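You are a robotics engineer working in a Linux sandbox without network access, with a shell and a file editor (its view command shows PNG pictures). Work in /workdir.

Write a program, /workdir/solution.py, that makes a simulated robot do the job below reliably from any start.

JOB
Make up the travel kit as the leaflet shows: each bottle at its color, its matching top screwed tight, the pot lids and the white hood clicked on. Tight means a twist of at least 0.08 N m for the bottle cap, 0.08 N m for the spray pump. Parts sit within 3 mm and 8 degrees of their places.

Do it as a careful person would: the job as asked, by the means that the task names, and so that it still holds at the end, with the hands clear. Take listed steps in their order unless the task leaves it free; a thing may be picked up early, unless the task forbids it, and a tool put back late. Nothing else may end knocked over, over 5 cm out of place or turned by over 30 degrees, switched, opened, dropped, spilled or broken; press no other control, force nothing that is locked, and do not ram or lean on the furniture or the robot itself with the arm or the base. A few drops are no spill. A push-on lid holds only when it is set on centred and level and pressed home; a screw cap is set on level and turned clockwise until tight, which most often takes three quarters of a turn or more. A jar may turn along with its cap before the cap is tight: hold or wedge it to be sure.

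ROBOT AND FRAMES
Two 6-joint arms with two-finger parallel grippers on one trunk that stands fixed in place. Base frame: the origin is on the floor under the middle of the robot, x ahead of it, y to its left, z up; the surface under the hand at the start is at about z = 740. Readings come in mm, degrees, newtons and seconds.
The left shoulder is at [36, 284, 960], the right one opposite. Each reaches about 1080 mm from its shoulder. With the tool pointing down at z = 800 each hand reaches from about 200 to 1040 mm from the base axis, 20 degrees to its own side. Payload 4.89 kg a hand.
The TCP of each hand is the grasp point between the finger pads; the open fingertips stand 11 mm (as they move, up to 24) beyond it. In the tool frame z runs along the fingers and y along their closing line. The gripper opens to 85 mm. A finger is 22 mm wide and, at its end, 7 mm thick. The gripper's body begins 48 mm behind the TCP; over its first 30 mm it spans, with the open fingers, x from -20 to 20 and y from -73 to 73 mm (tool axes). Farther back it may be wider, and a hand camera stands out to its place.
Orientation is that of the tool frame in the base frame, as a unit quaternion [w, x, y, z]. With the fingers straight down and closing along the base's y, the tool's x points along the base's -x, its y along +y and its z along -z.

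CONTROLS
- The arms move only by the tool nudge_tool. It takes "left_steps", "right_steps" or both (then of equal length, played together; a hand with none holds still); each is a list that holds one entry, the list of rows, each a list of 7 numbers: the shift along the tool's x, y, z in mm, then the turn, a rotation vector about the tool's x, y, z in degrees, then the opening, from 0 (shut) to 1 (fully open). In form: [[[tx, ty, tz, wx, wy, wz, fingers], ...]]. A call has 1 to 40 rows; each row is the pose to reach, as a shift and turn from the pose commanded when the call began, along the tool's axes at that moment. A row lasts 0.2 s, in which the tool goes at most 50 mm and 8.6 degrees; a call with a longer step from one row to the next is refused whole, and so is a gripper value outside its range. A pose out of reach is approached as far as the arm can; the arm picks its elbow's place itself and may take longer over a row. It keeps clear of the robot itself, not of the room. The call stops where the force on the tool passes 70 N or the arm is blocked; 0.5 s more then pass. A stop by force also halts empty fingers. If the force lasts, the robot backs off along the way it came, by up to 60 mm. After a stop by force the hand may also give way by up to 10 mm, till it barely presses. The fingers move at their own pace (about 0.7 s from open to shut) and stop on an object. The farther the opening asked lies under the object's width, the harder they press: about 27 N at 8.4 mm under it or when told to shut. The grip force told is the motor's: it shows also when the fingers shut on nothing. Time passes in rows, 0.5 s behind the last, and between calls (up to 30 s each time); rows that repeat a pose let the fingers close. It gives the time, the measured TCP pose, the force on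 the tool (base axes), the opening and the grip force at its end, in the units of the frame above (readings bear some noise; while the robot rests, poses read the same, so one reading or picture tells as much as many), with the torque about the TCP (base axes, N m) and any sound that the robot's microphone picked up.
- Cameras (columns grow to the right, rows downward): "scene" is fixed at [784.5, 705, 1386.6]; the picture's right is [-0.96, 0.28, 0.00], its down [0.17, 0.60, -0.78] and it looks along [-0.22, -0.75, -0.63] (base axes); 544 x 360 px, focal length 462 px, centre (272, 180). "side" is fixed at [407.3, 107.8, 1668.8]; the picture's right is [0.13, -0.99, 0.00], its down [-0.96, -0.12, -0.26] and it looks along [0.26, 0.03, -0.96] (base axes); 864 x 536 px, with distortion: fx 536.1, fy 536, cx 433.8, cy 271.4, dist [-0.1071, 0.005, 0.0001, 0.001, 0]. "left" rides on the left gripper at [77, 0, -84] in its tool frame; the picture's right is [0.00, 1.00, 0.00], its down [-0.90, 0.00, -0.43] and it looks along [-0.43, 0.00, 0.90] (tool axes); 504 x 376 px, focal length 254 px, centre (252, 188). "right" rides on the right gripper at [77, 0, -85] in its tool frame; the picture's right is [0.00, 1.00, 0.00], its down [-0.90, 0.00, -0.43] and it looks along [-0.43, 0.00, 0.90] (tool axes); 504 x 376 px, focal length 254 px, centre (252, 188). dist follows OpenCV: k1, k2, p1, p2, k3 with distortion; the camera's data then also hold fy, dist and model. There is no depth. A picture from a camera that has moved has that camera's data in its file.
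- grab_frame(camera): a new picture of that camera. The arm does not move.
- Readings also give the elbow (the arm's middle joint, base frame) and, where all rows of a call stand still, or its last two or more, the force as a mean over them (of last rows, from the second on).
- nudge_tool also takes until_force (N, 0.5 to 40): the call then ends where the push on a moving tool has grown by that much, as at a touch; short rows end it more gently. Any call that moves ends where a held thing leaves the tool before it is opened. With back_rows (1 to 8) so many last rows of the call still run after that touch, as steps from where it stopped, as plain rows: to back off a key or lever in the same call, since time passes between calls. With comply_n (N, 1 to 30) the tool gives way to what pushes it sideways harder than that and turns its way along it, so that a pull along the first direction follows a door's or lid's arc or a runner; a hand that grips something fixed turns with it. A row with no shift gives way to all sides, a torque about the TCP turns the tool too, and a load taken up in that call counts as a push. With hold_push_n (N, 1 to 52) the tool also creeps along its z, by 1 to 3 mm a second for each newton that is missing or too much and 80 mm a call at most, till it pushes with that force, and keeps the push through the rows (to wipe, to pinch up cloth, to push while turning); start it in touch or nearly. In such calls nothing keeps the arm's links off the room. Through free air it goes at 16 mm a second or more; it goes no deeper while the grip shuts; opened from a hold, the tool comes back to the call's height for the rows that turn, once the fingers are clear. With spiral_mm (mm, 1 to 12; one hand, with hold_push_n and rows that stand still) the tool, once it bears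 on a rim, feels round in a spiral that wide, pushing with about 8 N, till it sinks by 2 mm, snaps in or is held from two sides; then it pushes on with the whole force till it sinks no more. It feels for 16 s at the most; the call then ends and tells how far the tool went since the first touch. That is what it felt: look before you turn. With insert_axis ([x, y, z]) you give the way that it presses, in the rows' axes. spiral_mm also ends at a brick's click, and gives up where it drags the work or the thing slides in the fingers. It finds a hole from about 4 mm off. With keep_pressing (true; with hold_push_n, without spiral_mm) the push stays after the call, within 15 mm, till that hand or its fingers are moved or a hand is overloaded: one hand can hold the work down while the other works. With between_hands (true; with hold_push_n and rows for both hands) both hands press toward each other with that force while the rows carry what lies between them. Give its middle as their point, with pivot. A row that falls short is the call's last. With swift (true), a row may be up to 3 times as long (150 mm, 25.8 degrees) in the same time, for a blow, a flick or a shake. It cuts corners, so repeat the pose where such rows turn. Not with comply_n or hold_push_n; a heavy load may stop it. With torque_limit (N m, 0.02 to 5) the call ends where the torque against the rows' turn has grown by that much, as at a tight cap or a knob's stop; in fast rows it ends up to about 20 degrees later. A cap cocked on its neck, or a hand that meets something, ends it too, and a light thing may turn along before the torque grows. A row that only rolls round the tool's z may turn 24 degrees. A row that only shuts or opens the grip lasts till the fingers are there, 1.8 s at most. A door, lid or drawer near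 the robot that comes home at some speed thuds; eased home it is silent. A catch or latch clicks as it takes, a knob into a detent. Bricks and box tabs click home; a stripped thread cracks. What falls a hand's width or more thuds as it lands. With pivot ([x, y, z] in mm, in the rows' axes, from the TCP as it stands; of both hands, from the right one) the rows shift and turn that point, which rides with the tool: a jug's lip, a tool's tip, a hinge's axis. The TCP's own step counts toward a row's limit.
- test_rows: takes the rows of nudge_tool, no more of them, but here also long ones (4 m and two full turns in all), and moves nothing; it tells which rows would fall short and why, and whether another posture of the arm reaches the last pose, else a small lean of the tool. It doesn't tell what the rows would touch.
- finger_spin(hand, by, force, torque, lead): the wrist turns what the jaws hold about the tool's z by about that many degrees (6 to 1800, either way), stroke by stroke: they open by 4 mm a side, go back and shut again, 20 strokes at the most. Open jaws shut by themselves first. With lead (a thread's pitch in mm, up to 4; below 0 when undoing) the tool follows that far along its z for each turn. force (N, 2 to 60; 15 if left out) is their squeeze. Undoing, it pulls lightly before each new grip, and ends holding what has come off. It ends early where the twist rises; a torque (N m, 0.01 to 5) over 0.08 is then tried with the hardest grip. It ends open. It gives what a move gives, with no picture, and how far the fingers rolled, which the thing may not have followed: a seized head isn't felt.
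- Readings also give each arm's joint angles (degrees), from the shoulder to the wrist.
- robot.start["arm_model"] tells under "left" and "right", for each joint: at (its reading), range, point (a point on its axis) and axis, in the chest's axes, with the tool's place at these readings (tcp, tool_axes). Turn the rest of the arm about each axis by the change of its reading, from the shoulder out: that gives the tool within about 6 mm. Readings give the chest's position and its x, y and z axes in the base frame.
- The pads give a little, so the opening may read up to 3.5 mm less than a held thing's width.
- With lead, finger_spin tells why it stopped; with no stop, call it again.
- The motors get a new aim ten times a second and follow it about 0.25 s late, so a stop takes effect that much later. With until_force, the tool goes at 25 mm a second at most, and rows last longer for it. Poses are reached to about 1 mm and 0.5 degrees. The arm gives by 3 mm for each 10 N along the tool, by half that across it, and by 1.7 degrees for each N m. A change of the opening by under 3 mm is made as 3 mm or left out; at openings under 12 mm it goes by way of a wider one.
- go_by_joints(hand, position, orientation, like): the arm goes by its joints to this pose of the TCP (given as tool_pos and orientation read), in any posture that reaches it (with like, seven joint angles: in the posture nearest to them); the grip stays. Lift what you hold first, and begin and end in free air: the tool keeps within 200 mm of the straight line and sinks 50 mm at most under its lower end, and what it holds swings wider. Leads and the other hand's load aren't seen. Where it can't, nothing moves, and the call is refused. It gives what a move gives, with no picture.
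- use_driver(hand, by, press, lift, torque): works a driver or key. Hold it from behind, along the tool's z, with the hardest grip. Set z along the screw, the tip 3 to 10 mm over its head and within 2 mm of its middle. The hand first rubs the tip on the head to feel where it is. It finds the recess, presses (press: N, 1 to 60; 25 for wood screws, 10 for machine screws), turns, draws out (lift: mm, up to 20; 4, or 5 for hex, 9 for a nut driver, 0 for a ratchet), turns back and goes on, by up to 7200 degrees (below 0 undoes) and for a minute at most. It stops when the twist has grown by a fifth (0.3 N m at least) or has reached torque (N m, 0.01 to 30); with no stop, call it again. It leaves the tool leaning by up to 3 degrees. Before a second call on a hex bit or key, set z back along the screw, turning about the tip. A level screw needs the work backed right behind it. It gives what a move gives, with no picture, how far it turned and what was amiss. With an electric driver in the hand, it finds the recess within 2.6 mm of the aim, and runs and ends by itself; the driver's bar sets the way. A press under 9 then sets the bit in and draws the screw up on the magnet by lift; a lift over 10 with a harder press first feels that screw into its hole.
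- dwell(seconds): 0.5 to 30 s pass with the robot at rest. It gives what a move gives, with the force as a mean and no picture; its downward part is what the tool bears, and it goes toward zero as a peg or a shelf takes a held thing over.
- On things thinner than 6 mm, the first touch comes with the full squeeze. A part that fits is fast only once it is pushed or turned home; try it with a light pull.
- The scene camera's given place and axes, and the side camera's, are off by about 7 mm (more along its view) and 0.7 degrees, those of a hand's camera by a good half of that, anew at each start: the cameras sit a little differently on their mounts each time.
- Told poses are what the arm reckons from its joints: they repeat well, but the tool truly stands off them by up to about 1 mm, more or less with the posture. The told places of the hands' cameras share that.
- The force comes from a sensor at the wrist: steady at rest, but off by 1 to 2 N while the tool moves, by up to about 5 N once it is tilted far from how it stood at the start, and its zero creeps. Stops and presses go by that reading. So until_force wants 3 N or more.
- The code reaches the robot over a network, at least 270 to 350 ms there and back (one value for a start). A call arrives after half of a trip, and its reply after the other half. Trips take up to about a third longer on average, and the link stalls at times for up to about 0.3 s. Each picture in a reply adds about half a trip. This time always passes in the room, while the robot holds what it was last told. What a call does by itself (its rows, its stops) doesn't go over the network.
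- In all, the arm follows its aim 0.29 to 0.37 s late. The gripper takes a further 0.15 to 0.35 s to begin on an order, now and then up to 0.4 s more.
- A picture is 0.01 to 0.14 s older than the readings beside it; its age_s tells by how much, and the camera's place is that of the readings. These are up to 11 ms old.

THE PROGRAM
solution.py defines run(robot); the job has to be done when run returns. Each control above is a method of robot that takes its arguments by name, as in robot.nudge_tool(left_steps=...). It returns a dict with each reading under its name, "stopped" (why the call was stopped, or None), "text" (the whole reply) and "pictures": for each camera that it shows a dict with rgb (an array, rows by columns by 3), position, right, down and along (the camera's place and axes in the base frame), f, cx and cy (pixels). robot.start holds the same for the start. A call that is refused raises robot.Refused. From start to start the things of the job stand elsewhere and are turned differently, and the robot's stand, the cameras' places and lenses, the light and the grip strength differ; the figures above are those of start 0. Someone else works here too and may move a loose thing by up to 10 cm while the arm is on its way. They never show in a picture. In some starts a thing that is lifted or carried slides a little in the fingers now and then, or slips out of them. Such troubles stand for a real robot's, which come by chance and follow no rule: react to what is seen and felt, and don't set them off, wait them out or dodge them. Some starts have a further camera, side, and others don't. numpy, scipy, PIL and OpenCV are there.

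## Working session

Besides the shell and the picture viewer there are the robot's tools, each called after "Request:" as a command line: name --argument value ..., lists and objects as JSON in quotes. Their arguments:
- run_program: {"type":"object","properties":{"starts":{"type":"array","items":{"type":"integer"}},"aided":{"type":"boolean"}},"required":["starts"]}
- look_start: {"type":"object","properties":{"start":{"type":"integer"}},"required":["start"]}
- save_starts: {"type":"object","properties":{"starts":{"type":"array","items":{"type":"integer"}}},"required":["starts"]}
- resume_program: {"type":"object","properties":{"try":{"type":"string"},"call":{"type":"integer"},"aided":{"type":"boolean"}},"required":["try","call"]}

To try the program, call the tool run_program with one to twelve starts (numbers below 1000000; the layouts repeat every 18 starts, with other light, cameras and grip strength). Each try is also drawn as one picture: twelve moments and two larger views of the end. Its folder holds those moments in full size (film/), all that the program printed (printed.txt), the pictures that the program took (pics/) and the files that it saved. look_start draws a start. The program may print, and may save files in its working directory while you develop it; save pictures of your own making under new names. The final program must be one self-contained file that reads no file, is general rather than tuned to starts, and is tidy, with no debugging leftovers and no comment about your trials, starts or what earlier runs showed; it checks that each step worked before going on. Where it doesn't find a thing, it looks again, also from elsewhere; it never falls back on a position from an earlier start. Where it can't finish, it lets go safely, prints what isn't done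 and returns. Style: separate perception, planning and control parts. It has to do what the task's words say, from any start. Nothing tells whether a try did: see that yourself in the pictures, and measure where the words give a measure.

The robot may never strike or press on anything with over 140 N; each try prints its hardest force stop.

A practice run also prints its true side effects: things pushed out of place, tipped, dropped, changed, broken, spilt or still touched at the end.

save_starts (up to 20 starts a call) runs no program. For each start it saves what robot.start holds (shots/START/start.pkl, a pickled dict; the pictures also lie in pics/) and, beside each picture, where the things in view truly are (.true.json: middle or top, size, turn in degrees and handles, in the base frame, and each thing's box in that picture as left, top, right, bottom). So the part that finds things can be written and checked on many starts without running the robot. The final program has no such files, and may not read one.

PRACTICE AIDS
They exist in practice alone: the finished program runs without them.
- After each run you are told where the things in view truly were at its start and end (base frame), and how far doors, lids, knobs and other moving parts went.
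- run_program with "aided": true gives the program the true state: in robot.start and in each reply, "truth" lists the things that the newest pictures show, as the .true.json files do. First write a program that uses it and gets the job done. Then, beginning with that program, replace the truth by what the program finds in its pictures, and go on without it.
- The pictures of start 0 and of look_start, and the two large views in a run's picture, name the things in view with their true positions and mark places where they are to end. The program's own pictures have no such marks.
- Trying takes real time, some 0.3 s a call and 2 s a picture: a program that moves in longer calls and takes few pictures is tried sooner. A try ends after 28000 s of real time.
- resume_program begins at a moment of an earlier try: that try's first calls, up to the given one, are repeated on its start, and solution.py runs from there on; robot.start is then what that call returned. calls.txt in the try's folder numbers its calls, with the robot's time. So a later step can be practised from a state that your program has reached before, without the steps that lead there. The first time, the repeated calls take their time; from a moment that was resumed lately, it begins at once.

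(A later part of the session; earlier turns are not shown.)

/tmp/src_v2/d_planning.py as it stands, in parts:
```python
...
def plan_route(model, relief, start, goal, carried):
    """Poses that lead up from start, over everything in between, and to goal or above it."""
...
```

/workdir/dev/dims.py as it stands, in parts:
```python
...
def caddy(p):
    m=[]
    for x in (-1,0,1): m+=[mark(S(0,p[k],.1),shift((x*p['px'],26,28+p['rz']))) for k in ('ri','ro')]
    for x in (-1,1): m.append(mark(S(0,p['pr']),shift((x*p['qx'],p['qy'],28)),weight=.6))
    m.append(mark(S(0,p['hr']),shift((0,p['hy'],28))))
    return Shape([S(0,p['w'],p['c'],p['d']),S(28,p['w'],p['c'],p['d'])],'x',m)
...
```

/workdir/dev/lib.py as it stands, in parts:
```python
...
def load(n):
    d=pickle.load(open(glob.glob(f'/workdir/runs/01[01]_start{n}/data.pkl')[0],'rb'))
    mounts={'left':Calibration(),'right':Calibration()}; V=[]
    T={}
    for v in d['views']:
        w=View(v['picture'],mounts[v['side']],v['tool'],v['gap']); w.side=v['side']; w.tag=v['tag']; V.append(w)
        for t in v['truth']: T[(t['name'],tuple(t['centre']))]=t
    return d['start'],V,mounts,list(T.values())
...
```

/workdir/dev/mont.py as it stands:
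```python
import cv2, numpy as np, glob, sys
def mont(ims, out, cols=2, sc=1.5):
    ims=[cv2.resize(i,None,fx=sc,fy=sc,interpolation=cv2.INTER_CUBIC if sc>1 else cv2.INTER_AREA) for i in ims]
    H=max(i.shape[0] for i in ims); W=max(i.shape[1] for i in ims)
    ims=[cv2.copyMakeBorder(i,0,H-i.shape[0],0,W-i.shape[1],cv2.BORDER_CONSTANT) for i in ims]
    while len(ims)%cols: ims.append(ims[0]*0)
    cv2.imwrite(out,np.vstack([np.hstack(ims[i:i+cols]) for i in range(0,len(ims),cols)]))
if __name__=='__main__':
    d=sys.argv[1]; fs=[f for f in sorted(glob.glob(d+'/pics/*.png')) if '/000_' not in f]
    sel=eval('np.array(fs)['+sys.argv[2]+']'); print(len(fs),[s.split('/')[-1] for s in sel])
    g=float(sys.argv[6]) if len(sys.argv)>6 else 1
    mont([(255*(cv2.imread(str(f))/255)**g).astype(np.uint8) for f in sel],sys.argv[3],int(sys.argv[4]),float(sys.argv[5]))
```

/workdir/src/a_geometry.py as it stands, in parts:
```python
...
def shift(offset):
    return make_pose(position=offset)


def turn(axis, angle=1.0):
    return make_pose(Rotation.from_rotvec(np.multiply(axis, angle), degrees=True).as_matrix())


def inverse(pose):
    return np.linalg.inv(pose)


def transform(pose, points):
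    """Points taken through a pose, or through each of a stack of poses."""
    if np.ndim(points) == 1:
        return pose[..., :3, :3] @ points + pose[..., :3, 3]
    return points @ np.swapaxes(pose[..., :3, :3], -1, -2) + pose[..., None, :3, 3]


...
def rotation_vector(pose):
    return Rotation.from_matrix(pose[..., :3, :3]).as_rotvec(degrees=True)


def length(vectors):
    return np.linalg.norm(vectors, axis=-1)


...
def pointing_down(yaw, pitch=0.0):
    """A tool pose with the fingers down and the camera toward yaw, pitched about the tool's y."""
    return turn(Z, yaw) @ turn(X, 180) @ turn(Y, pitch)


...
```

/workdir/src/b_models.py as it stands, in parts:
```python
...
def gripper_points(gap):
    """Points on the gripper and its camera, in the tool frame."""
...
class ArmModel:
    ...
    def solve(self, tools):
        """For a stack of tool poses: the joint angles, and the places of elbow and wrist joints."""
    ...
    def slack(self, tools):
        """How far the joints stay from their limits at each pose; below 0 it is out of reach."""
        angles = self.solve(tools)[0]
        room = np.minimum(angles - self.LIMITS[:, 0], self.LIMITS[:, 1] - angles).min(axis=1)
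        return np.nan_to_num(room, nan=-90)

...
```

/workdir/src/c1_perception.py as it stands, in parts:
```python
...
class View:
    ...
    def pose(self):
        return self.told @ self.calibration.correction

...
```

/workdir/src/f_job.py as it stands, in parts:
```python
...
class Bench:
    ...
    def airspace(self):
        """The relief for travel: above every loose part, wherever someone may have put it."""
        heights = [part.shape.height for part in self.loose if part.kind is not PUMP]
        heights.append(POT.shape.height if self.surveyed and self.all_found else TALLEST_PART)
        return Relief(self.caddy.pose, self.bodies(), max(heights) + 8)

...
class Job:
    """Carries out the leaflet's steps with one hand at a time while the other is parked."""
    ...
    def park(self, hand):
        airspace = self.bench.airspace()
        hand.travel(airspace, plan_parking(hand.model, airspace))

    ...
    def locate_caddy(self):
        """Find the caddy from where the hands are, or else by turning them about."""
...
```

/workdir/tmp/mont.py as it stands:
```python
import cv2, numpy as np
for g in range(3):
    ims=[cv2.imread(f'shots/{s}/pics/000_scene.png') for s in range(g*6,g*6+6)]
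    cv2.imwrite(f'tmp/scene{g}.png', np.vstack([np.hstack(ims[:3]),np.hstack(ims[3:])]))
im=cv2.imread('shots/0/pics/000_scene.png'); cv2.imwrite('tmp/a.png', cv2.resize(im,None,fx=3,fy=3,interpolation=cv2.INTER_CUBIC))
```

```bash
cd /workdir; sed -n 261,800p src/f_job.py
```

```text
    def calibrate(self, arm):
        """Fit the caddy and the hand camera's true place to views from several sides."""
        only = [0 if other == arm else np.inf for other in range(2)]
        camera = self.hands[arm].calibration = Calibration()
        views = [view for look in self.CALIBRATION_LOOKS for view in self.look_at(*look, only)]
        caddy = find_caddy(views[:1]) or find_caddy(views[1:])
        if not caddy:
            raise Setback("the caddy does not show from close by")
        caddy = fit_pose(caddy, views, (8, 8, 8, 0.01, 0.01, 3), camera=camera,
                         reaches=(16, 12, 8, 5, 3, 1.5))
        for view in views:
            del view.clear
        camera.grey = caddy_grey(caddy, views)
        if judge(caddy, views).edges < CONVINCING:
            raise Setback("the hand camera could not be calibrated")
        self.bench.caddy = caddy

    def get_bearings(self):
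        """Find the caddy and calibrate both hand cameras on it; tells whether that worked."""
        for _ in range(3):
            try:
                self.locate_caddy()
                for arm in (1, 0):
                    self.calibrate(arm)
                return True
            except Setback as setback:
                print(f"Setting up: {setback}")
        return False

    def views_from(self, looks, extra_yaw=0):
        return [view for spot, distance, yaw, pitch in looks
                for view in self.look_at(spot, distance, yaw + extra_yaw, pitch)]

    def survey(self, attempts):
        """Look over the whole table, and again from ever other sides if a part does not show."""
        self.bench.surveyed = False
        views = self.views_from(self.SURVEY_LOOKS)
        self.bench.update(views)
        if not self.bench.all_found:
            views += self.views_from(self.SECOND_LOOKS, -45 * (attempts % 4))
            self.bench.update(views)
            self.bench.search(views, PLAUSIBLE)
        self.bench.surveyed = True

    def confirm(self, part, leeway, spread=ON_TABLE):
        """Look at the part from where the hand is; gives the small shift since it was last seen."""
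        before, centre = part.pose, part.centre
        if not self.bench.track(part, [self.hand.look()], spread):
            raise Setback(f"the {part.kind.name} is not where it was")
        if length(part.centre - centre) > leeway:
            raise Setback(f"the {part.kind.name} has shifted")
        return part.pose @ inverse(before)

    # ---- Moving a part

    def reach(self, part, tool, opening, spread=ON_TABLE):
        """Bring the open fingers round the part, looking at it from above and once there."""
        hand = self.hand
        hand.opening = opening
        hand.travel(self.bench.airspace(), raised(tool, LOOK_HEIGHT))
        tool = self.confirm(part, 5, spread) @ tool
        hand.move(raised(tool, hand.aim[2, 3] - tool[2, 3]))
        if hand.feel(tool, 5, 5) and hand.pose[2, 3] > tool[2, 3] + 2.5:
            raise Setback(f"the hand met something beside the {part.kind.name}")
        tool = self.confirm(part, 3, spread) @ tool
        if length((tool - hand.aim)[:2, 3]) > 0.9:
            hand.move(shift((tool - hand.aim)[:3, 3] * (1, 1, 0)) @ hand.aim)

    def pick(self, plan):
        hand, part = self.use(plan.arm), plan.part
        part.pose = plan.source
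        self.reach(part, part.pose @ plan.grasp, plan.opening)
        if not hand.grip(plan.width):
            raise Setback(f"the fingers shut at {hand.gap:.0f} mm on the {part.kind.name}")
        self.bench.loose.remove(part)
        height = part.centre[2]
        part.pose = hand.pose @ inverse(plan.grasp)
        part.pose = raised(part.pose, height - part.centre[2])
        view = hand.look()
        self.bench.track(part, [view], GRIPPED, axes=turn(Z, azimuth(hand.pose[:3, 1]))[:3, :3])
        seen = fit_pose(part, [view], STILL_IN_HAND, axes=hand.pose[:3, :3])
        self.held = Load(part, plan.width, inverse(hand.pose) @ part.pose,
                         inverse(hand.pose) @ seen.pose, hand.aim)

    def carry(self, target):
        """Take the held part over its target, and see whether it has slid on the way."""
        hand, load = self.hand, self.held
        hand.travel(self.bench.airspace(),
                    raised(target @ inverse(load.in_hand), LOOK_HEIGHT + 15), [load.points])
        if abs(hand.gap - load.width) > 4.5:
            raise Setback(f"the {load.part.kind.name} is no longer in the fingers")
        view = hand.look()
        load.part.pose = hand.pose @ load.appearance
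        seen = fit_in_hand(load.part, view)
        if not seen:
            raise Setback(f"the {load.part.kind.name} does not sit in the fingers as it should")
        slide = inverse(hand.pose) @ seen.pose @ inverse(load.appearance)
        if length(seen.centre - load.part.centre) > 1.2 or length(rotation_vector(slide)) > 3:
            load.in_hand, load.appearance = slide @ load.in_hand, slide @ load.appearance
        load.part.pose = hand.pose @ load.in_hand
        return view

    def lower(self, target, slack, rim):
        """Lower the held part onto target by feel, and feel round for the way in if it lands high."""
        hand, load = self.hand, self.held
        tool = target @ inverse(load.in_hand)
        entry = max(self.bench.relief().overlap(transform(tool, load.points), 0), 0)
        hand.move(raised(tool, hand.aim[2, 3] - tool[2, 3]))
        for radius in (3.5, 6):
            hand.move(raised(tool, entry + 6))
            hand.feel(raised(tool, -6), 4, 2)
            if hand.pose[2, 3] > tool[2, 3] + slack + 2.5:
                hand.seek(8, radius)
            height = hand.pose[2, 3] - tool[2, 3]
            if height < (slack + rim) / 2:
                return
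            hand.hoist(entry + 6 - height)
        raise Setback(f"the {load.part.kind.name} stops {height:.0f} mm above its place")

    def release(self):
        """Open the fingers round the part, and draw them up clear of it."""
        self.hand.set_opening(max(self.held.width + 8, 12))
        self.held = None
        self.hand.hoist(LOOK_HEIGHT)

    def put_down(self, target):
        """Set the held part on the table, where it is loose again."""
        hand, load = self.hand, self.held
        tool = target @ inverse(load.in_hand)
        hand.move(raised(tool, hand.aim[2, 3] - tool[2, 3]), raised(tool, 15))
        hand.feel(raised(tool, -6), 3.5, 1.5)
        self.release()
        load.part.pose = target
        if self.bench.track(load.part, [hand.look()]):
            self.bench.loose.append(load.part)
        else:
            self.bench.surveyed = False

    def bring(self, step):
        """Move a loose part for this step to its seat, or to the table if it must be turned first."""
        bench = self.bench
        parts = [part for part in bench.loose if part.kind is step.kind]
        if not parts:
            raise Setback(f"no {step.kind.name} is in sight")
        seat = bench.seat(step)
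        part = min(parts, key=lambda part: length(part.centre - seat[:3, 3]))
        plan = plan_move(self.planner(part), raised(seat, step.slack), bench.loose)
        step.turned, step.fastened = 0.0, False
        for hand in self.hands:
            hand.sounds.clear()
        self.pick(plan)
        view = self.carry(plan.target)
        if not plan.to_seat:
            self.put_down(plan.target)
            return
        bench.track_caddy(view, part)
        if step.base and not bench.track(step.base.part, [view], ON_TABLE, [part]):
            raise Setback(f"the {step.base.kind.name} is not in its place")
        target = raised(bench.seat(step) @ inverse(seat) @ plan.target, -step.slack)
        self.lower(target, step.slack, step.rim)
        self.release()
        part.pose = raised(target, step.slack)
        step.part = part

    # ---- Fastening and checking

    def screw_tight(self, step):
        part, kind = step.part, step.kind
        opening = kind.width + 10
        arm, tool = self.planner(part).from_above(
            kind.holds[0].low + 3 + fingertip(kind.width), opening, True)
        hand = self.use(arm)
        self.reach(part, tool, opening, SEATED)
        if not hand.grip(kind.width):
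            raise Setback(f"the fingers shut at {hand.gap:.0f} mm on the {kind.name}")
        hand.feel(raised(hand.aim, -2.5), 4, 0.8)
        angle, tight = hand.twist(900, torque=TIGHT_TORQUE, lead=THREAD_LEAD)
        step.turned += angle
        cocked = tight and step.turned < LEAST_TURN
        if cocked:
            hand.twist(-step.turned - 90)
        hand.set_opening(opening)
        hand.hoist(LOOK_HEIGHT)
        if cocked:
            self.bench.unseat(step)
            raise Setback(f"the {kind.name} jammed before it was screwed down")
        if not tight:
            raise Setback(f"the {kind.name} has not come tight")

    def press_home(self, step):
        part = step.part
        arm, tool = self.planner(part).from_above(part.shape.height + fingertip(0), 0, False)
        hand = self.use(arm)
        hand.opening = part.kind.width + 8
        hand.travel(self.bench.airspace(), raised(tool, 25))
        tool = self.confirm(part, 4, SEATED) @ tool
        hand.set_opening(0.0)
        hand.move(raised(tool, 5))
        hand.feel(raised(tool, -22), CLICK_FORCE, 0.7)
        hand.opening = 0.0
        hand.move(raised(tool, 25))
        hand.set_opening(part.kind.width + 8)
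        if not any("snap" in sound for hand in self.hands for sound in hand.sounds):
            self.bench.unseat(step)
            raise Setback(f"the {part.kind.name} did not click")

    def check(self, step):
        """See that the step's part sits where it is to end."""
        part = step.part
        part.pose = raised(part.pose, (self.bench.seat(step) - part.pose)[2, 3])
        self.confirm(part, 6, SEATED)
        if not self.bench.sits_at(step, part):
            raise Setback(f"the {part.kind.name} sits off its place")

    # ---- The order of things

    def let_go(self):
        """After a setback: put back what is still held, open the fingers, and rise."""
        hand, load, self.held = self.hand, self.held, None
        airspace = self.bench.airspace()
        if load:
            with contextlib.suppress(Setback):
                hand.set_opening(0.0)
                if hand.gap > 1.5:
                    hand.travel(airspace, raised(load.taken_from, LOOK_HEIGHT), [load.points])
                    hand.feel(raised(load.taken_from, -2), 4, 3)
        if hand.opening == 0:
            hand.set_opening(min(hand.gap + 9, FULL_GAP))
        rise = rise_needed(hand.model, airspace, hand.aim[None], gripper_points(round(hand.gap)))
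        hand.hoist(np.clip(rise[0], 0, 120))

    def attempt(self, step):
        """Look over the table if that is due, and take the step as far as one move of a part goes."""
        if not self.bench.surveyed:
            self.survey(step.attempts)
            if step is not self.bench.next_step():
                return
        if not step.part:
            self.bring(step)
        if step.part:
            if step.fastening and not step.fastened:
                (self.screw_tight if step.fastening == "screw" else self.press_home)(step)
                step.fastened = True
            self.check(step)
            step.done = True
        if not self.bench.next_step():
            self.bench.inspect(self.views_from(self.FINAL_LOOKS))

    def run(self):
        if not self.get_bearings():
            return
        while step := self.bench.next_step():
            try:
                self.attempt(step)
            except Setback as setback:
                print(f"{step.kind.name}: {setback}")
                self.bench.surveyed = False
                with contextlib.suppress(Setback):
                    self.let_go()
            step.attempts += 1
        with contextlib.suppress(Setback):
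            self.park(self.hand)


def run(robot):
    job = Job(robot)
    job.run()
    undone = [step.kind.name for step in job.bench.steps if not step.done]
    print(f"Not done: {', '.join(undone)}" if undone else "The travel kit is made up.")
```

```bash
cd /workdir; cat dev/hook.py; cat dev/drop.py; cat dev/build.py; ls runs | tail -30; grep -rl "test_rows" runs/*/calls.txt | head
```

```text
# ---- development hooks (not part of the final program)
import pickle, time, traceback
_LOG=open('log.txt','w'); _REC=[]; _T=[0.0]; _TRUTH=[None]
np.set_printoptions(suppress=True,precision=1,linewidth=200)
def _log(*a): print('[%d %.0f]'%(len(_REC),_T[0]),*[str(x).replace('array','') for x in a],file=_LOG,flush=True)
class _Proxy:
    def __init__(s,r): s._r=r; s.start=r.start; s.Refused=r.Refused
    def __getattr__(s,k):
        def call(**kw):
            o=getattr(s._r,k)(**kw); _REC.append((k,kw,o)); _T[0]=o.get('time',_T[0])
            if 'truth' in o: _TRUTH[0]=o['truth']
            ex=[l[:110] for l in o['text'].split('\n') if l and not l.startswith(('left','right','chest','time','stops so far','truth','stopped: the force on the tool changed')) and 'as much as was asked' not in l]
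            if ex and k!='grab_frame': _log('   ',k,ex)
            return o
        return call
def _true(b):
    if not _TRUTH[0] or b.kind is None: return ''
    c=[t for t in _TRUTH[0] if b.kind.name.split()[-1] in t['name'].split()[-1]]
    if not c: return ''
    t=min(c,key=lambda t:length(b.centre-t['centre'])); return 'err %s tilt %s'%(b.centre-t['centre'],t['tilt'])
def _wrap(owner,name,after):
    g=globals(); f=getattr(owner,name) if owner else g[name]
    def w(*a,**k):
        t0=time.process_time(); r=f(*a,**k); after(r,time.process_time()-t0,*a,**k); return r
    setattr(owner,name,w) if owner else g.__setitem__(name,w)
_V=[None]
_wrap(None,'judge',lambda r,t,*a,**k:_V.__setitem__(0,r))
def _v(): return 'e%.2f c%.2f s%.1f'%(_V[0].edges,_V[0].colour,_V[0].seen)
_track=Bench.track
def _tr(s,part,views,*a,**k):
    c=part.centre; r=_track(s,part,views,*a,**k)
    if len(views)==1 or not r: _log('  track',part.kind.name,r,_v(),'d',part.centre-c,_true(part))
    return r
Bench.track=_tr
_tc=Bench.track_caddy
def _tc2(s,v,h):
    p=s.caddy.pose; _tc(s,v,h); _log('  caddy',_v(),'d',(s.caddy.pose-p)[:3,3],'yaw %.2f'%azimuth(s.caddy.pose[:3,0]))
Bench.track_caddy=_tc2
_wrap(Bench,'search',lambda r,t,s,v,least:_log('survey %.0fs'%t,len(v),len(s.fixtures),'; '.join('%s %s t%.0f %.2f'%(b.kind.name,transform(inverse(s.caddy.pose),b.centre).round(),b.tilt,judge(b,v,s.bodies(b)).score) for b in s.loose),'MISSING',[k.name for k in s.missing()]))
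_wrap(Job,'calibrate',lambda r,t,s,a:pickle.dump({**{h.side:(h.calibration.correction,h.calibration.grey) for h in s.hands},'caddy':s.bench.caddy.pose},open('cal.pkl','wb')))
_wrap(Hand,'seek',lambda r,t,s,f,rad:_log('  seek',rad,'z %.1f'%s.pose[2,3]))
_wrap(Job,'carry',lambda r,t,s,tg:_log('  carried',_true(s.held.part)))
_wrap(Job,'calibrate',lambda r,t,s,a:_log('cal',a,_v(),s.bench.caddy.pose[:3,3],s.hands[a].calibration.correction[:3,3]))
_wrap(None,'plan_move',lambda r,t,g,*a:_log('PLAN',r.part.kind.name,'%.1fs'%t,'direct' if r.to_seat else 'STAGE %.0f'%angle_between(r.target[:3,2],Z),'cost %.1f arm %d w %.0f open %.0f'%(r.cost,r.arm,r.width,r.opening),'lean/yaw',[(round(length(l)),round(y)) for l,y in (lean_and_yaw(p@r.grasp) for p in (r.source,r.target))],'tip',transform(r.grasp,Z*fingertip(r.width))))
_wrap(None,'fit_in_hand',lambda r,t,p,v,*a:_log('  inhand',_v(),r and ((r.centre-p.centre)@v.tool[:3,:3],rotation_vector(r.pose@inverse(p.pose))@v.tool[:3,:3],_true(p),_true(r))))
_wrap(Hand,'feel',lambda r,t,s,goal,force,step:_log('  feel',force,r,'above goal',(s.pose-goal)[:3,3],'F',s.force))
_wrap(Hand,'grip',lambda r,t,s,w:_log('  grip',r,s.gap,s.squeeze))
_insp=Bench.inspect
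def _insp2(s,views):
    out=[]
    for st in s.steps:
        if st.part and st not in [q.base for q in s.steps if q.part]:
            f,v=s.measure(st.part,views)
            out.append('%s %s %.2f s%.1f'%(st.kind.name,transform(inverse(s.seat(st)),f.pose[:3,3]),v.score,v.seen))
    if out: _log('inspect','; '.join(out))
    _insp(s,views)
Bench.inspect=_insp2
def _vs_truth(r,t,s,views,least):
    T={(q['name'],tuple(q['centre'])):q for k,kw,o in _REC[-30:] if k=='grab_frame' and any(o['pictures'][kw['camera']]['position'][0]==v.told[0,3] for v in views) for q in o.get('truth',[])}
    out=[]
    for (n,c),q in T.items():
        if n.split()[-1] in('bottle','cap','pump','hood','pot','lid','funnel') and n!='filter cap':
            m=[b for b in s.bodies() if b.kind and b.kind.name.split()[-1]==n.split()[-1]]
            b=min(m,key=lambda b:length(b.centre-c),default=None)
            if b is None or length(b.centre-c)>4.5 or abs(b.tilt-q['tilt'])>10: out.append('%s true %s t%d; got %s'%(n,transform(inverse(s.caddy.pose),np.array(c)).round(),q['tilt'],b and ((b.centre-c).round(),round(b.tilt))))
            elif q['tilt']>8: out.append('(%s t%d ok)'%(n,q['tilt']))
    if out: _log('TRUTH',' | '.join(out))
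_wrap(Bench,'search',_vs_truth)
_si=Setback.__init__
Setback.__init__=lambda s,m:(_si(s,m),_log('SETBACK',m))[0]
_run=run
def run(robot):
    try: _run(_Proxy(robot))
    finally:
        pickle.dump((robot.start,_REC),open('rec.pkl','wb')); print('cpu %.0f'%time.process_time())

# ---- development only: drop each part once on its way
_DROPPED=set(); _RNG=[None]
_carry=Job.carry
def _carry2(s,target):
    h,load=s.hand,s.held; step=s.bench.next_step()
    if _RNG[0] is None: _RNG[0]=np.random.default_rng(int(abs(h.pose[0,3]*1000)))
    if step in _DROPPED: return _carry(s,target)
    _DROPPED.add(step)
    route=plan_route(h.model,s.bench.airspace(),h.aim,raised(target@inverse(load.in_hand),LOOK_HEIGHT+15),np.vstack([gripper_points(round(h.gap)),load.points]))
    poses=h._divide([*route,route[-1]],32); k=int(_RNG[0].integers(0,min(len(poses)-1,16))); poses=(poses+[poses[-1]]*4)[:k+4]
    rows=[[*(inverse(h.aim)@p)[:3,3].tolist(),*rotation_vector(inverse(h.aim)@p).tolist(),0. if i<k else (load.width+10)/85] for i,p in enumerate(poses)]
    h._call(s.robot.nudge_tool,**{h.side+'_steps':[rows]}); h.aim=poses[-1].copy()
    _log('DROP',load.part.kind.name,'row',k,'at',transform(inverse(s.bench.caddy.pose),transform(poses[k+1]@load.in_hand,load.part.shape.middle)).round())
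    raise Setback('dropped on purpose')
Job.carry=_carry2
import sys,glob
src=''.join(open(f).read() for f in sorted(glob.glob('/workdir/src/*.py')))
extra=''.join(open(f).read() for f in sys.argv[1:])
open('/workdir/solution.py','w').write(src.rstrip('\n')+'\n'+extra)
011_start27
011_start28
011_start29
012_start18
013_start18
014_start1
014_start3
014_start4
014_start5
015_start10
015_start12
015_start4
015_start5
016_start4
017_start10
017_start36
017_start37
017_start38
017_start42
017_start43
017_start44
017_start45
017_start47
017_start49
017_start50
017_start51
018_start50
018_start52
018_start53
018_start57
```

```bash
cd /workdir; cat dev/sim.py; cat dev/lib.py; cat dev/rep.py; grep -rh "would meet" runs/01[5-8]*/log.txt | cut -c1-400 | head
```

```text
"""Planning-only trial of all layouts, with random drops."""
exec(open('/workdir/dev/lib.py').read())
import json,collections
def layout(n,flip=False):
    T={}
    for f in glob.glob(f'/workdir/shots/{n}/pics/*.true.json'):
        d=json.load(open(f)); d=d if isinstance(d,list) else d.get('things',d)
        for t in d: T[(t['name'],tuple(t['centre']))]=t
    T=list(T.values()); st=pickle.load(open(f'/workdir/shots/{n}/start.pkl','rb'))
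    c=[np.array(t['centre']) for t in T if t['name']=='kit caddy'] or [np.array(t['centre'])-(139.4,-139.4,0) for t in T if t['name']=='travel kit leaflet']
    b=Bench(); F=shift((*c[0][:2],740))@turn(Z,-135); b.caddy=Body(CADDY,F)
    b.fixtures=[Body(s,F@shift(p)) for s,p in ((PUMP_STAND,(198,51,0)),(FUNNEL_STAND,(-205,-34.5,0)),(TRAY,(-303,20,0)))]
    caps=list(CAPS.values())
    for t in T:
        if t['name'] in NAMES:
            p=true_body(t,caps.pop() if t['name']=='bottle cap' else None)
            if flip and p.kind is PUMP and p.tilt>45: p.pose=turned_about(p.pose,p.centre,Z*180)
            b.loose.append(p)
    return b,[ArmModel(s,st) for s in ('left','right')]
def drop(b,part,rng,reach=70):
    c0=part.centre
    for _ in range(500):
        tilt=rng.choice(part.kind.tilts); R=turn(Z,rng.uniform(0,360))@turn(X,tilt)@shift(-part.shape.middle)
        xy=c0[:2]+rng.normal(size=2)*reach/2
        pose=shift((*xy,740-transform(R,part.shape.corners)[:,2].min()))@R
        pts=transform(pose,part.shape.coarse_skin); loc=transform(inverse(b.caddy.pose),pts)
        if loc[:,1].min()<-214 or loc[:,0].max()>232 or (loc[:,1]-loc[:,2]/1.96).max()>100: continue
        if any(o.shape.contains(transform(inverse(o.pose),pts),-0.5).any() for o in b.bodies(part)+[Body(FENCE,b.caddy.pose)]): continue
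        part.pose=pose; return
def describe(b,p): return '%s at %s tilt %.0f az %.0f'%(p.kind.name,transform(inverse(b.caddy.pose),p.centre).round(),p.tilt,azimuth((inverse(b.caddy.pose)@p.pose)[:3,2]))
def solve(b,models,step,part,log):
    pf=lambda p:GraspPlanner(models,[0,0],b.caddy.pose,b.bodies(),p)
    for k in range(7):
        try: plan=plan_move(pf(part),raised(b.seat(step),step.slack),b.loose)
        except Setback as e: log.append('FAIL'); return False
        tipz=transform(plan.grasp,Z*fingertip(plan.width))
        plan.part.pose=plan.target
        log.append('%s%.1f'%('' if plan.to_seat else ('st%.0f/%.0f:'%(part.tilt,plan.width) if plan.part is part else 'aside:'),plan.cost)+('(%.0f,%.0f,%.0f)'%(tipz[0],tipz[2],angle_between(plan.grasp[:3,2],-Z)) if VERB else ''))
        if plan.to_seat: return True
    log.append('LOOP'); return False
VERB=False
def trial(n,flip,rng=None,which=None):
    b,models=layout(n,flip); out=[]
    for i,step in enumerate(b.steps):
        part=min((p for p in b.loose if p.kind is step.kind),key=lambda p:length(p.centre-b.seat(step)[:3,3])); log=[]
        if which is None: solve(b,models,step,part,log); out.append(' '.join(log))
        elif i==which:
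            drop(b,part,rng); d=describe(b,part); t0=time.time(); ok=solve(b,models,step,part,log)
            return ok,'L%d %s: %s %.0fs'%(n,d,' '.join(log),time.time()-t0),part.kind.name
        b.loose.remove(part); part.pose=b.seat(step); step.part=part
    return out
if __name__=='__main__':
    if sys.argv[1]=='all':
        for n in range(18):
            VERB=n<2; t0=time.time(); print(n,' | '.join(trial(n,0)),'%.0fs'%(time.time()-t0),flush=True)
    else:
        rng=np.random.default_rng(int(sys.argv[1])); cnt=collections.Counter(); tot=collections.Counter()
        for k in range(int(sys.argv[2])):
            ok,txt,name=trial(rng.integers(18),0,rng,k%12); tot[name]+=1
            if not ok: cnt[name]+=1; print(txt,flush=True)
        print(dict(cnt),sum(cnt.values()),'of',sum(tot.values()))
import sys,glob,pickle,time
sys.path.insert(0,'/workdir/dev')
exec(compile(''.join(open(f).read() for f in sorted(glob.glob('/workdir/src/*.py'))),'ALL','exec'))
from mont import mont
np.set_printoptions(suppress=True,precision=2,linewidth=200)
def load(n):
    d=pickle.load(open(glob.glob(f'/workdir/runs/01[01]_start{n}/data.pkl')[0],'rb'))
    mounts={'left':Calibration(),'right':Calibration()}; V=[]
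    T={}
    for v in d['views']:
        w=View(v['picture'],mounts[v['side']],v['tool'],v['gap']); w.side=v['side']; w.tag=v['tag']; V.append(w)
        for t in v['truth']: T[(t['name'],tuple(t['centre']))]=t
    return d['start'],V,mounts,list(T.values())
STARTS=[18,19,20,21,23,24,25,26,27,28,29]
def true_caddy(T):
    c=[t for t in T if t['name']=='kit caddy'][0]; return Body(CADDY,shift((*c['centre'][:2],740))@turn(Z,c['yaw']))
NAMES={'square shampoo bottle':[BOTTLES['teal']],'square lotion bottle':[BOTTLES['yellow']],'square spray bottle':[BOTTLES['pink']],'little pot':[POT],'little funnel':[FUNNEL],'bottle cap':list(CAPS.values()),'spray pump':[PUMP],'pump hood':[HOOD],'pot lid':[LID]}
def true_body(t,k=None):
    k=k or NAMES[t['name']][0]
    return Body(k.shape,shift(t['centre'])@turn(Z,t['yaw'])@turn(X,-t['tilt'])@shift(-k.shape.middle),k)
def overlay(v,bodies,box=None,sc=4,g=.7,others=()):
    im=cv2.resize((255*(np.clip(v.rgb[...,::-1],0,255)/255)**g).astype(np.uint8),None,fx=sc,fy=sc,interpolation=cv2.INTER_CUBIC)
    for b in bodies:
        t=Trace(b,v,[o for o in list(bodies)+list(others) if o is not b],1.5)
        for q,w in zip(t.pixels,t.weights): cv2.circle(im,tuple(((q+.5)*sc-.5).round().astype(int).tolist()),1,(0,255,0) if w>.5 else (0,0,255),-1)
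    if box is not None:
        c=v.project(box[0]); r=int(box[1]*v.focal/length(box[0]-v.pose[:3,3])*sc)
        im=cv2.getRectSubPix(im,(2*r,2*r),tuple(((c+.5)*sc).tolist())); im=cv2.resize(im,(box[2],box[2]),interpolation=cv2.INTER_AREA)
    return im
def loadcal(n):
    st,V,M,T=load(n); C=pickle.load(open('/workdir/tmp/cal.pkl','rb'))
    for h in M: M[h].correction=C[n,h][0]; M[h].grey=caddy_grey(Body(CADDY,C[n,h][1]),[v for v in V if v.side==h and v.tag=='cal'])
    return st,V,M,T,{h:Body(CADDY,C[n,h][1]) for h in M}
def loadrec(d):
    """A run's record, with a view for each grab_frame call (numbered as in log.txt)."""
    import re
    st,rec=pickle.load(open(f'/workdir/runs/{d}/rec.pkl','rb'))[:2]
    cal={'left':Calibration(),'right':Calibration()}
    try:
        c=pickle.load(open(f'/workdir/runs/{d}/cal.pkl','rb'))
        for h in cal: cal[h].correction,cal[h].grey=c[h]
        caddy=Body(CADDY,c['caddy'])
    except FileNotFoundError: caddy=None
    V={}
    for i,(k,kw,o) in enumerate(rec):
        if k=='grab_frame' and kw['camera'] in cal:
            h=kw['camera']; p=o if f'{h}_tool_pos' in o else next((r[2] for r in rec[i::-1] if f'{h}_tool_pos' in r[2]),st)
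            w,x,y,z=p[f'{h}_orientation']; tool=make_pose(Rotation.from_quat([x,y,z,w]).as_matrix(),p[f'{h}_tool_pos'])
            v=View(o['pictures'][h],cal[h],tool,p[f'{h}_finger_gap']); v.side=h; v.truth=o.get('truth'); V[i+1]=v
    if caddy is None:
        for h in cal:
            vs=[v for v in V.values() if v.side==h][:6]
            caddy=fit_pose(find_caddy(vs[:1]),vs,(8,8,8,.01,.01,3),camera=cal[h],reaches=(16,12,8,5,3,1.5))
            for v in vs: del v.clear
            cal[h].grey=caddy_grey(caddy,vs)
            for v in vs: v.colour_maps={}
    return st,rec,V,caddy
def truth_of(v,name,near=None):
    c=[t for t in v.truth if name in t['name']]
    return min(c,key=lambda t:length(np.array(t['centre'])-(v.tool[:3,3] if near is None else near)))
"""Short report on the runs whose folder names start with the argument."""
import sys,glob,re
for d in sorted(glob.glob(f'/workdir/runs/{sys.argv[1]}_*')):
    try: L=open(d+'/log.txt').read().split('\n')
    except FileNotFoundError: continue
    print('==',d.split('/')[-1],L[-2].split(']')[0],open(d+'/printed.txt').read().strip().split('\n')[-2:])
    for l in L:
        if 'survey' in l[:20]:
            sc=[(float(x.split(' MISSING')[0].split()[-1]),x.split('[')[0].strip()[-14:]) for x in l.split(' ',5)[5].split('; ') if ' t' in x]
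            if not l.endswith('[]') or (sc and min(sc)[0]<.55): print('  ',' '.join(l.split()[:6]),'min',min(sc) if sc else '',l[l.index('MISSING'):])
        elif re.search('SETBACK (?!dropped)|STAGE|DROP|crack|TRUTH.*true',l): print('  ',re.sub(r' +',' ',l.split(' cost')[0])[:170])
    ins=[l for l in L if 'inspect' in l[:22]]
    if ins and len(sys.argv)>2: print('  ',re.sub(r'\s+',' ',ins[-1]))
```

```bash
cd /workdir; grep -h -B12 -A6 "fell short" runs/018*/log.txt | cut -c1-330 | head -90; grep -c "would meet\|fell short" runs/01[4-8]*/log.txt
```

```text
[304 682]   track yellow bottle True e0.68 c0.97 s0.8 d [ 1.2 -1.  -0. ] err [ 0.3  0.7 -1.2] tilt 0
[307 688]   feel 4 True above goal [ 0.3 -0.4 14.9] F [-0.5  0.4 -0.6]
[308 706]     nudge_tool ['the left tool went since the first touch: [-1.5, -0.7, -0.3]']
[308 706]   seek 3.5 z 842.8
[312 711]   track yellow cap True e0.62 c0.99 s1.0 d [-0.7 -0.5  0. ] err [ 0.6  0.2 -2.7] tilt 0
[314 716]   feel 5 False above goal [-0.1  0.   0. ] F [-0.8  0.6 -0.2]
[315 716]   track yellow cap True e0.77 c0.99 s1.0 d [ 0.5 -0.5  0. ] err [ 1.1 -0.3 -2.7] tilt 0
[316 718]   grip True 26.7 37.5
[317 720]   feel 4 True above goal [-0.  -0.1  2.7] F [-0.8  0.9  0.7]
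[318 781]     finger_spin ['fingers rolled: 733.0', 'strokes: 7', 'stopped: the twist at the wrist rose to the torque asked for']
[321 785]   track yellow cap True e0.67 c0.99 s1.0 d [0.1 0.9 0. ] err [ 0.3  0.6 -1.4] tilt 0
[321 785] PLAN spray pump 0.3s direct cost 9.1 arm 0 w 27 open 35 lean/yaw [(55, 22), (35, 163)] tip [-2.   0.  58.5]
[324 793] SETBACK the arm fell short of its goal
[337 817] inspect pink bottle [-0.1  0.7  0.6] 0.65 s2.9; teal cap [ 0.1 -0.1  0.4] 0.59 s3.8; yellow cap [-0.4 -0.5  0.4] 0.64 s3.3
[337 817] survey 0s 6 3 spray pump [166.   1.  13.] t90 0.77; pot lid [ 108. -186.    6.] t0 0.89; pot lid [ 118. -120.    6.] t0 0.88; pot [-259. -107.   14.] t0 0.75; pot [-132. -130.   14.] t0 0.73; hood [137.  64.  12.] t0 0.76; funnel [  7. -87.  12.] t69 0.79 MISSING []
[337 817] TRUTH (little funnel t69 ok) | (spray pump t90 ok)
[337 817] PLAN spray pump 0.2s direct cost 9.1 arm 0 w 27 open 35 lean/yaw [(55, 22), (35, 163)] tip [-2.   0.  58.5]
[339 826] SETBACK the arm fell short of its goal
[352 850] inspect pink bottle [-0.2  0.7  0.7] 0.63 s2.9; teal cap [ 0.1 -0.1  0.7] 0.61 s3.9; yellow cap [-0.4 -0.4  0.5] 0.65 s3.3
[352 850] survey 0s 6 3 spray pump [166.   1.  13.] t90 0.78; pot lid [ 108. -186.    6.] t0 0.90; pot lid [ 118. -120.    6.] t0 0.87; pot [-259. -107.   14.] t0 0.73; pot [-132. -130.   14.] t0 0.72; hood [137.  64.  12.] t0 0.74; funnel [  7. -87.  12.] t69 0.80 MISSING []
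[352 850] TRUTH (little funnel t69 ok) | (spray pump t90 ok)
[352 850] PLAN spray pump 0.2s direct cost 9.1 arm 0 w 27 open 35 lean/yaw [(55, 22), (35, 163)] tip [-2.   0.  58.5]
[354 860] SETBACK the arm fell short of its goal
[367 883] inspect pink bottle [-0.2  0.8  0.6] 0.64 s2.9; teal cap [ 0.1 -0.1  0.6] 0.61 s3.8; yellow cap [-0.3 -0.4  0.4] 0.62 s3.2
[367 883] survey 0s 6 3 spray pump [166.   1.  13.] t90 0.77; pot lid [ 108. -186.    6.] t0 0.91; pot lid [ 118. -120.    6.] t0 0.88; pot [-259. -107.   14.] t0 0.75; pot [-132. -130.   14.] t0 0.72; hood [137.  64.  12.] t0 0.76; funnel [  7. -87.  12.] t69 0.80 MISSING []
[367 883] TRUTH (little funnel t69 ok) | (spray pump t90 ok)
[367 883] PLAN spray pump 0.2s direct cost 9.1 arm 0 w 27 open 35 lean/yaw [(55, 22), (35, 163)] tip [-2.   0.  58.5]
[369 893] SETBACK the arm fell short of its goal
[382 917] inspect pink bottle [-0.1  0.7  0.7] 0.64 s2.9; teal cap [ 0.1 -0.1  0.5] 0.58 s3.8; yellow cap [-0.3 -0.4  0.3] 0.62 s3.2
[382 917] survey 0s 6 3 spray pump [166.   1.  13.] t90 0.77; pot lid [ 108. -186.    6.] t0 0.89; pot lid [ 118. -120.    6.] t0 0.88; pot [-259. -107.   14.] t0 0.74; pot [-132. -130.   14.] t0 0.73; hood [137.  64.  12.] t0 0.76; funnel [  7. -87.  12.] t69 0.79 MISSING []
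[382 917] TRUTH (little funnel t69 ok) | (spray pump t90 ok)
[382 917] PLAN spray pump 0.2s direct cost 9.1 arm 0 w 27 open 35 lean/yaw [(55, 22), (35, 163)] tip [-2.   0.  58.5]
[384 926] SETBACK the arm fell short of its goal
[397 950] inspect pink bottle [-0.1  0.8  0.7] 0.63 s2.9; teal cap [ 0.1 -0.1  0.7] 0.57 s3.8; yellow cap [-0.3 -0.3  0.5] 0.60 s3.2
[397 950] survey 0s 6 3 spray pump [166.   1.  13.] t90 0.77; pot lid [ 108. -186.    6.] t0 0.89; pot lid [ 118. -120.    6.] t0 0.88; pot [-259. -107.   14.] t0 0.74; pot [-132. -130.   14.] t0 0.73; hood [137.  64.  12.] t0 0.74; funnel [  7. -87.  12.] t69 0.80 MISSING []
[397 950] TRUTH (little funnel t69 ok) | (spray pump t90 ok)
[397 950] PLAN spray pump 0.2s direct cost 9.3 arm 0 w 27 open 35 lean/yaw [(45, 22), (45, 148)] tip [-2.   0.  62.5]
[399 958]   track spray pump True e0.77 c0.96 s0.8 d [-0.2 -0.   0. ] err [-0.5  1.6 -1.2] tilt 90
[401 963]   feel 5 False above goal [-0.1 -0.1  0.3] F [-0.2  1.5 -0.8]
runs/014_start1/log.txt:0
runs/014_start3/log.txt:0
runs/014_start4/log.txt:0
runs/014_start5/log.txt:0
runs/015_start10/log.txt:0
runs/015_start12/log.txt:0
runs/015_start4/log.txt:0
runs/015_start5/log.txt:0
runs/017_start10/log.txt:0
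runs/017_start36/log.txt:0
runs/017_start37/log.txt:0
runs/017_start38/log.txt:0
runs/017_start42/log.txt:0
runs/017_start43/log.txt:0
runs/017_start44/log.txt:0
runs/017_start45/log.txt:0
runs/017_start47/log.txt:0
runs/017_start49/log.txt:0
runs/017_start50/log.txt:0
runs/017_start51/log.txt:0
runs/018_start50/log.txt:0
runs/018_start52/log.txt:5
runs/018_start53/log.txt:0
runs/018_start57/log.txt:0
```

```bash
cd /workdir; cat > dev/probe.py <<'EOF'

import pickle
def run(robot):
    job=Job(robot); job.locate_caddy(); b=job.bench
    for h in job.hands: job.park(h)
    rng=np.random.default_rng(int(b.caddy.pose[0,3]*10)); out=[]
    air=b.airspace()
    n=0
    while n<500:
        h=job.hands[n%2]
        p=transform(b.caddy.pose,np.array([rng.uniform(-340,235),rng.uniform(-215,90),rng.uniform(10,130)]))
        a=rng.uniform(0,2*np.pi); lean=56*np.sqrt(rng.uniform())
        tool=shift(p)@turn((np.cos(a),np.sin(a),0),lean)@pointing_down(rng.uniform(-180,180))
        if abs(tool[2,1])>.45 or h.model.slack(tool[None])[0]<0: continue
        J=h.model.solve(tool[None])[1][0]
        if n>100 and min(length(J[:,:2]).min(),length(J-job.hands[1-n%2].model.base).min())>400: continue
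        try: route=plan_route(h.model,air,h.aim,tool,gripper_points(40))
        except Setback: continue
        route=route[1:]+[tool]
        if len(route)>20: route=[route[i] for i in np.unique(np.linspace(0,len(route)-1,20).round().astype(int))]
        rows=[]; last=np.zeros(3)
        for q in route:
            s=inverse(h.aim)@q; rows.append([*s[:3,3].tolist(),*rotation_vector(s).tolist(),0.5])
        try: r=robot.test_rows(**{h.side+'_steps':[rows]})
        except robot.Refused as e: r={'text':'REFUSED '+str(e)}
        if n<4: print(r)
        out.append((h.side,np.array(route),r['text'])); n+=1
    pickle.dump((robot.start,[h.pose for h in job.hands],out),open('probe.pkl','wb'))
EOF
python3 dev/build.py dev/probe.py
```

```text
(no output)
```

Request:
run_program --starts '[52]'

```text
start 52: the program ran to its end; ended at 182 s after 505 calls; force stops 0; side effects: none; picture: runs/019_start52/film.png
truly, at the start (base frame, mm): square shampoo bottle middle [775.0, 66.0, 779.0], turned -137.0 degrees; square lotion bottle middle [622.0, 96.0, 779.0], turned 26.0 degrees; square spray bottle middle [694.0, 14.0, 779.0], turned -127.0 degrees; little pot middle [686.0, 217.0, 753.0], turned 77.0 degrees; little pot middle [580.0, 144.0, 753.0], turned 12.0 degrees; little funnel middle [534.0, 47.0, 762.0], turned 165.0 degrees; bottle cap middle [394.0, -117.0, 748.0], turned -39.0 degrees; bottle cap middle [496.0, 107.0, 748.0], turned 74.0 degrees; spray pump middle [460.0, -159.0, 753.0], turned -68.0 degrees; pump hood middle [525.0, -183.0, 752.0], turned 106.0 degrees; pot lid middle [370.0, 15.0, 746.0], turned 52.0 degrees; pot lid middle [409.0, -39.0, 746.0], turned 93.0 degrees; filter cap middle [877.0, 272.0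, 884.0], turned -70.0 degrees; travel kit leaflet middle [717.0, -181.0, 873.0], turned -135.0 degrees; blow-dryer body middle [925.0, 289.0, 813.0], turned -70.0 degrees; kit caddy middle [578.0, -42.0, 754.0], turned -135.0 degrees
truly, at the end (base frame, mm): square shampoo bottle middle [775.0, 66.0, 779.0], turned -137.0 degrees; square lotion bottle middle [622.0, 96.0, 779.0], turned 26.0 degrees; square spray bottle middle [694.0, 14.0, 779.0], turned -127.0 degrees; little pot middle [686.0, 217.0, 753.0], turned 77.0 degrees; little pot middle [580.0, 144.0, 753.0], turned 12.0 degrees; little funnel middle [534.0, 47.0, 762.0], turned 165.0 degrees; bottle cap middle [394.0, -117.0, 748.0], turned -39.0 degrees; bottle cap middle [496.0, 107.0, 748.0], turned 74.0 degrees; spray pump middle [460.0, -159.0, 753.0], turned -68.0 degrees; pump hood middle [525.0, -183.0, 752.0], turned 106.0 degrees; pot lid middle [370.0, 15.0, 746.0], turned 52.0 degrees; pot lid middle [409.0, -39.0, 746.0], turned 93.0 degrees
{'stopped': None, 'text': 'every row is in reach', 'every row is in reach': '', 'pictures': {}}
{'stopped': None, 'text': 'every row is in reach', 'every row is in reach': '', 'pictures': {}}
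{'stopped': None, 'text': 'every row is in reach', 'every row is in reach': '', 'pictures': {}}
{'stopped': None, 'text': 'every row is in reach', 'every row is in reach': '', 'pictures': {}}
```

```bash
cd /workdir; cat > tmp/p1.py <<'EOF'
exec(open('/workdir/dev/lib.py').read())
import collections,re
st,P,out=pickle.load(open('runs/019_start52/probe.pkl','rb'))
print(P[0][:3,3],P[1][:3,3])
print(collections.Counter((s,re.sub(r'[\d.]+','#',t)[:200]) for s,r,t in out).most_common(20))
for s,r,t in [o for o in out if 'every' not in o[2]][:5]: print(s,len(r),t)
EOF
python3 tmp/p1.py
```

```text
[ 349.2  420.3 1149.5] [ 349.3 -419.8 1150.8]
[(('right', 'every row is in reach'), 237), (('left', 'every row is in reach'), 223), (('left', 'left hand would fall short: row #, # (row #: joint # at its end (# is at the shoulder); short by # mm and # degrees; another posture of the arm reaches the last pose)'), 12), (('left', 'left hand would fall short: row #, #, # (row #: joint # at its end (# is at the shoulder); short by # mm and # degrees; another posture of the arm reaches the last pose)'), 9), (('right', 'right hand would fall short: row #, #, # (row #: joint # at its end (# is at the shoulder); short by # mm and # degrees; another posture of the arm reaches the last pose)'), 7), (('left', 'left hand would fall short: row #, #, #, # (row #: joint # at its end (# is at the shoulder); short by # mm and # degrees; another posture of the arm reaches the last pose)'), 4), (('right', 'right hand would fall short: row #, # (row #: joint # at its end (# is at the shoulder); short by # mm and # degrees; another posture of the arm reaches the last pose)'), 4), (('right', 'right hand would fall short: row # (row #: joint # at its end (# is at the shoulder); short by # mm and # degrees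; another posture of the arm reaches the last pose)'), 1), (('left', 'left hand would fall short: row #, # (row #: the arm would meet the other arm; short by # mm and # degrees; another posture of the arm reaches the last pose)'), 1), (('right', 'right hand would fall short: row #, #, #, # (row #: joint # at its end (# is at the shoulder); short by # mm and # degrees; another posture of the arm reaches the last pose)'), 1), (('left', 'left hand would fall short: row #, #, # (row #: the arm would meet the other arm; short by # mm and # degrees; no clear posture reaches the last pose from here; it does with the tool turned by [#, #, '), 1)]
left 20 left hand would fall short: row 18, 19, 20 (row 18: joint 6 at its end (1 is at the shoulder); short by 5.0 mm and 28.0 degrees; another posture of the arm reaches the last pose)
left 20 left hand would fall short: row 19, 20 (row 19: joint 6 at its end (1 is at the shoulder); short by 4.0 mm and 34.0 degrees; another posture of the arm reaches the last pose)
right 20 right hand would fall short: row 20 (row 20: joint 3 at its end (1 is at the shoulder); short by 68.0 mm and 259.0 degrees; another posture of the arm reaches the last pose)
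left 20 left hand would fall short: row 19, 20 (row 19: joint 6 at its end (1 is at the shoulder); short by 4.0 mm and 31.0 degrees; another posture of the arm reaches the last pose)
left 20 left hand would fall short: row 18, 19, 20 (row 18: joint 6 at its end (1 is at the shoulder); short by 6.0 mm and 40.0 degrees; another posture of the arm reaches the last pose)
```

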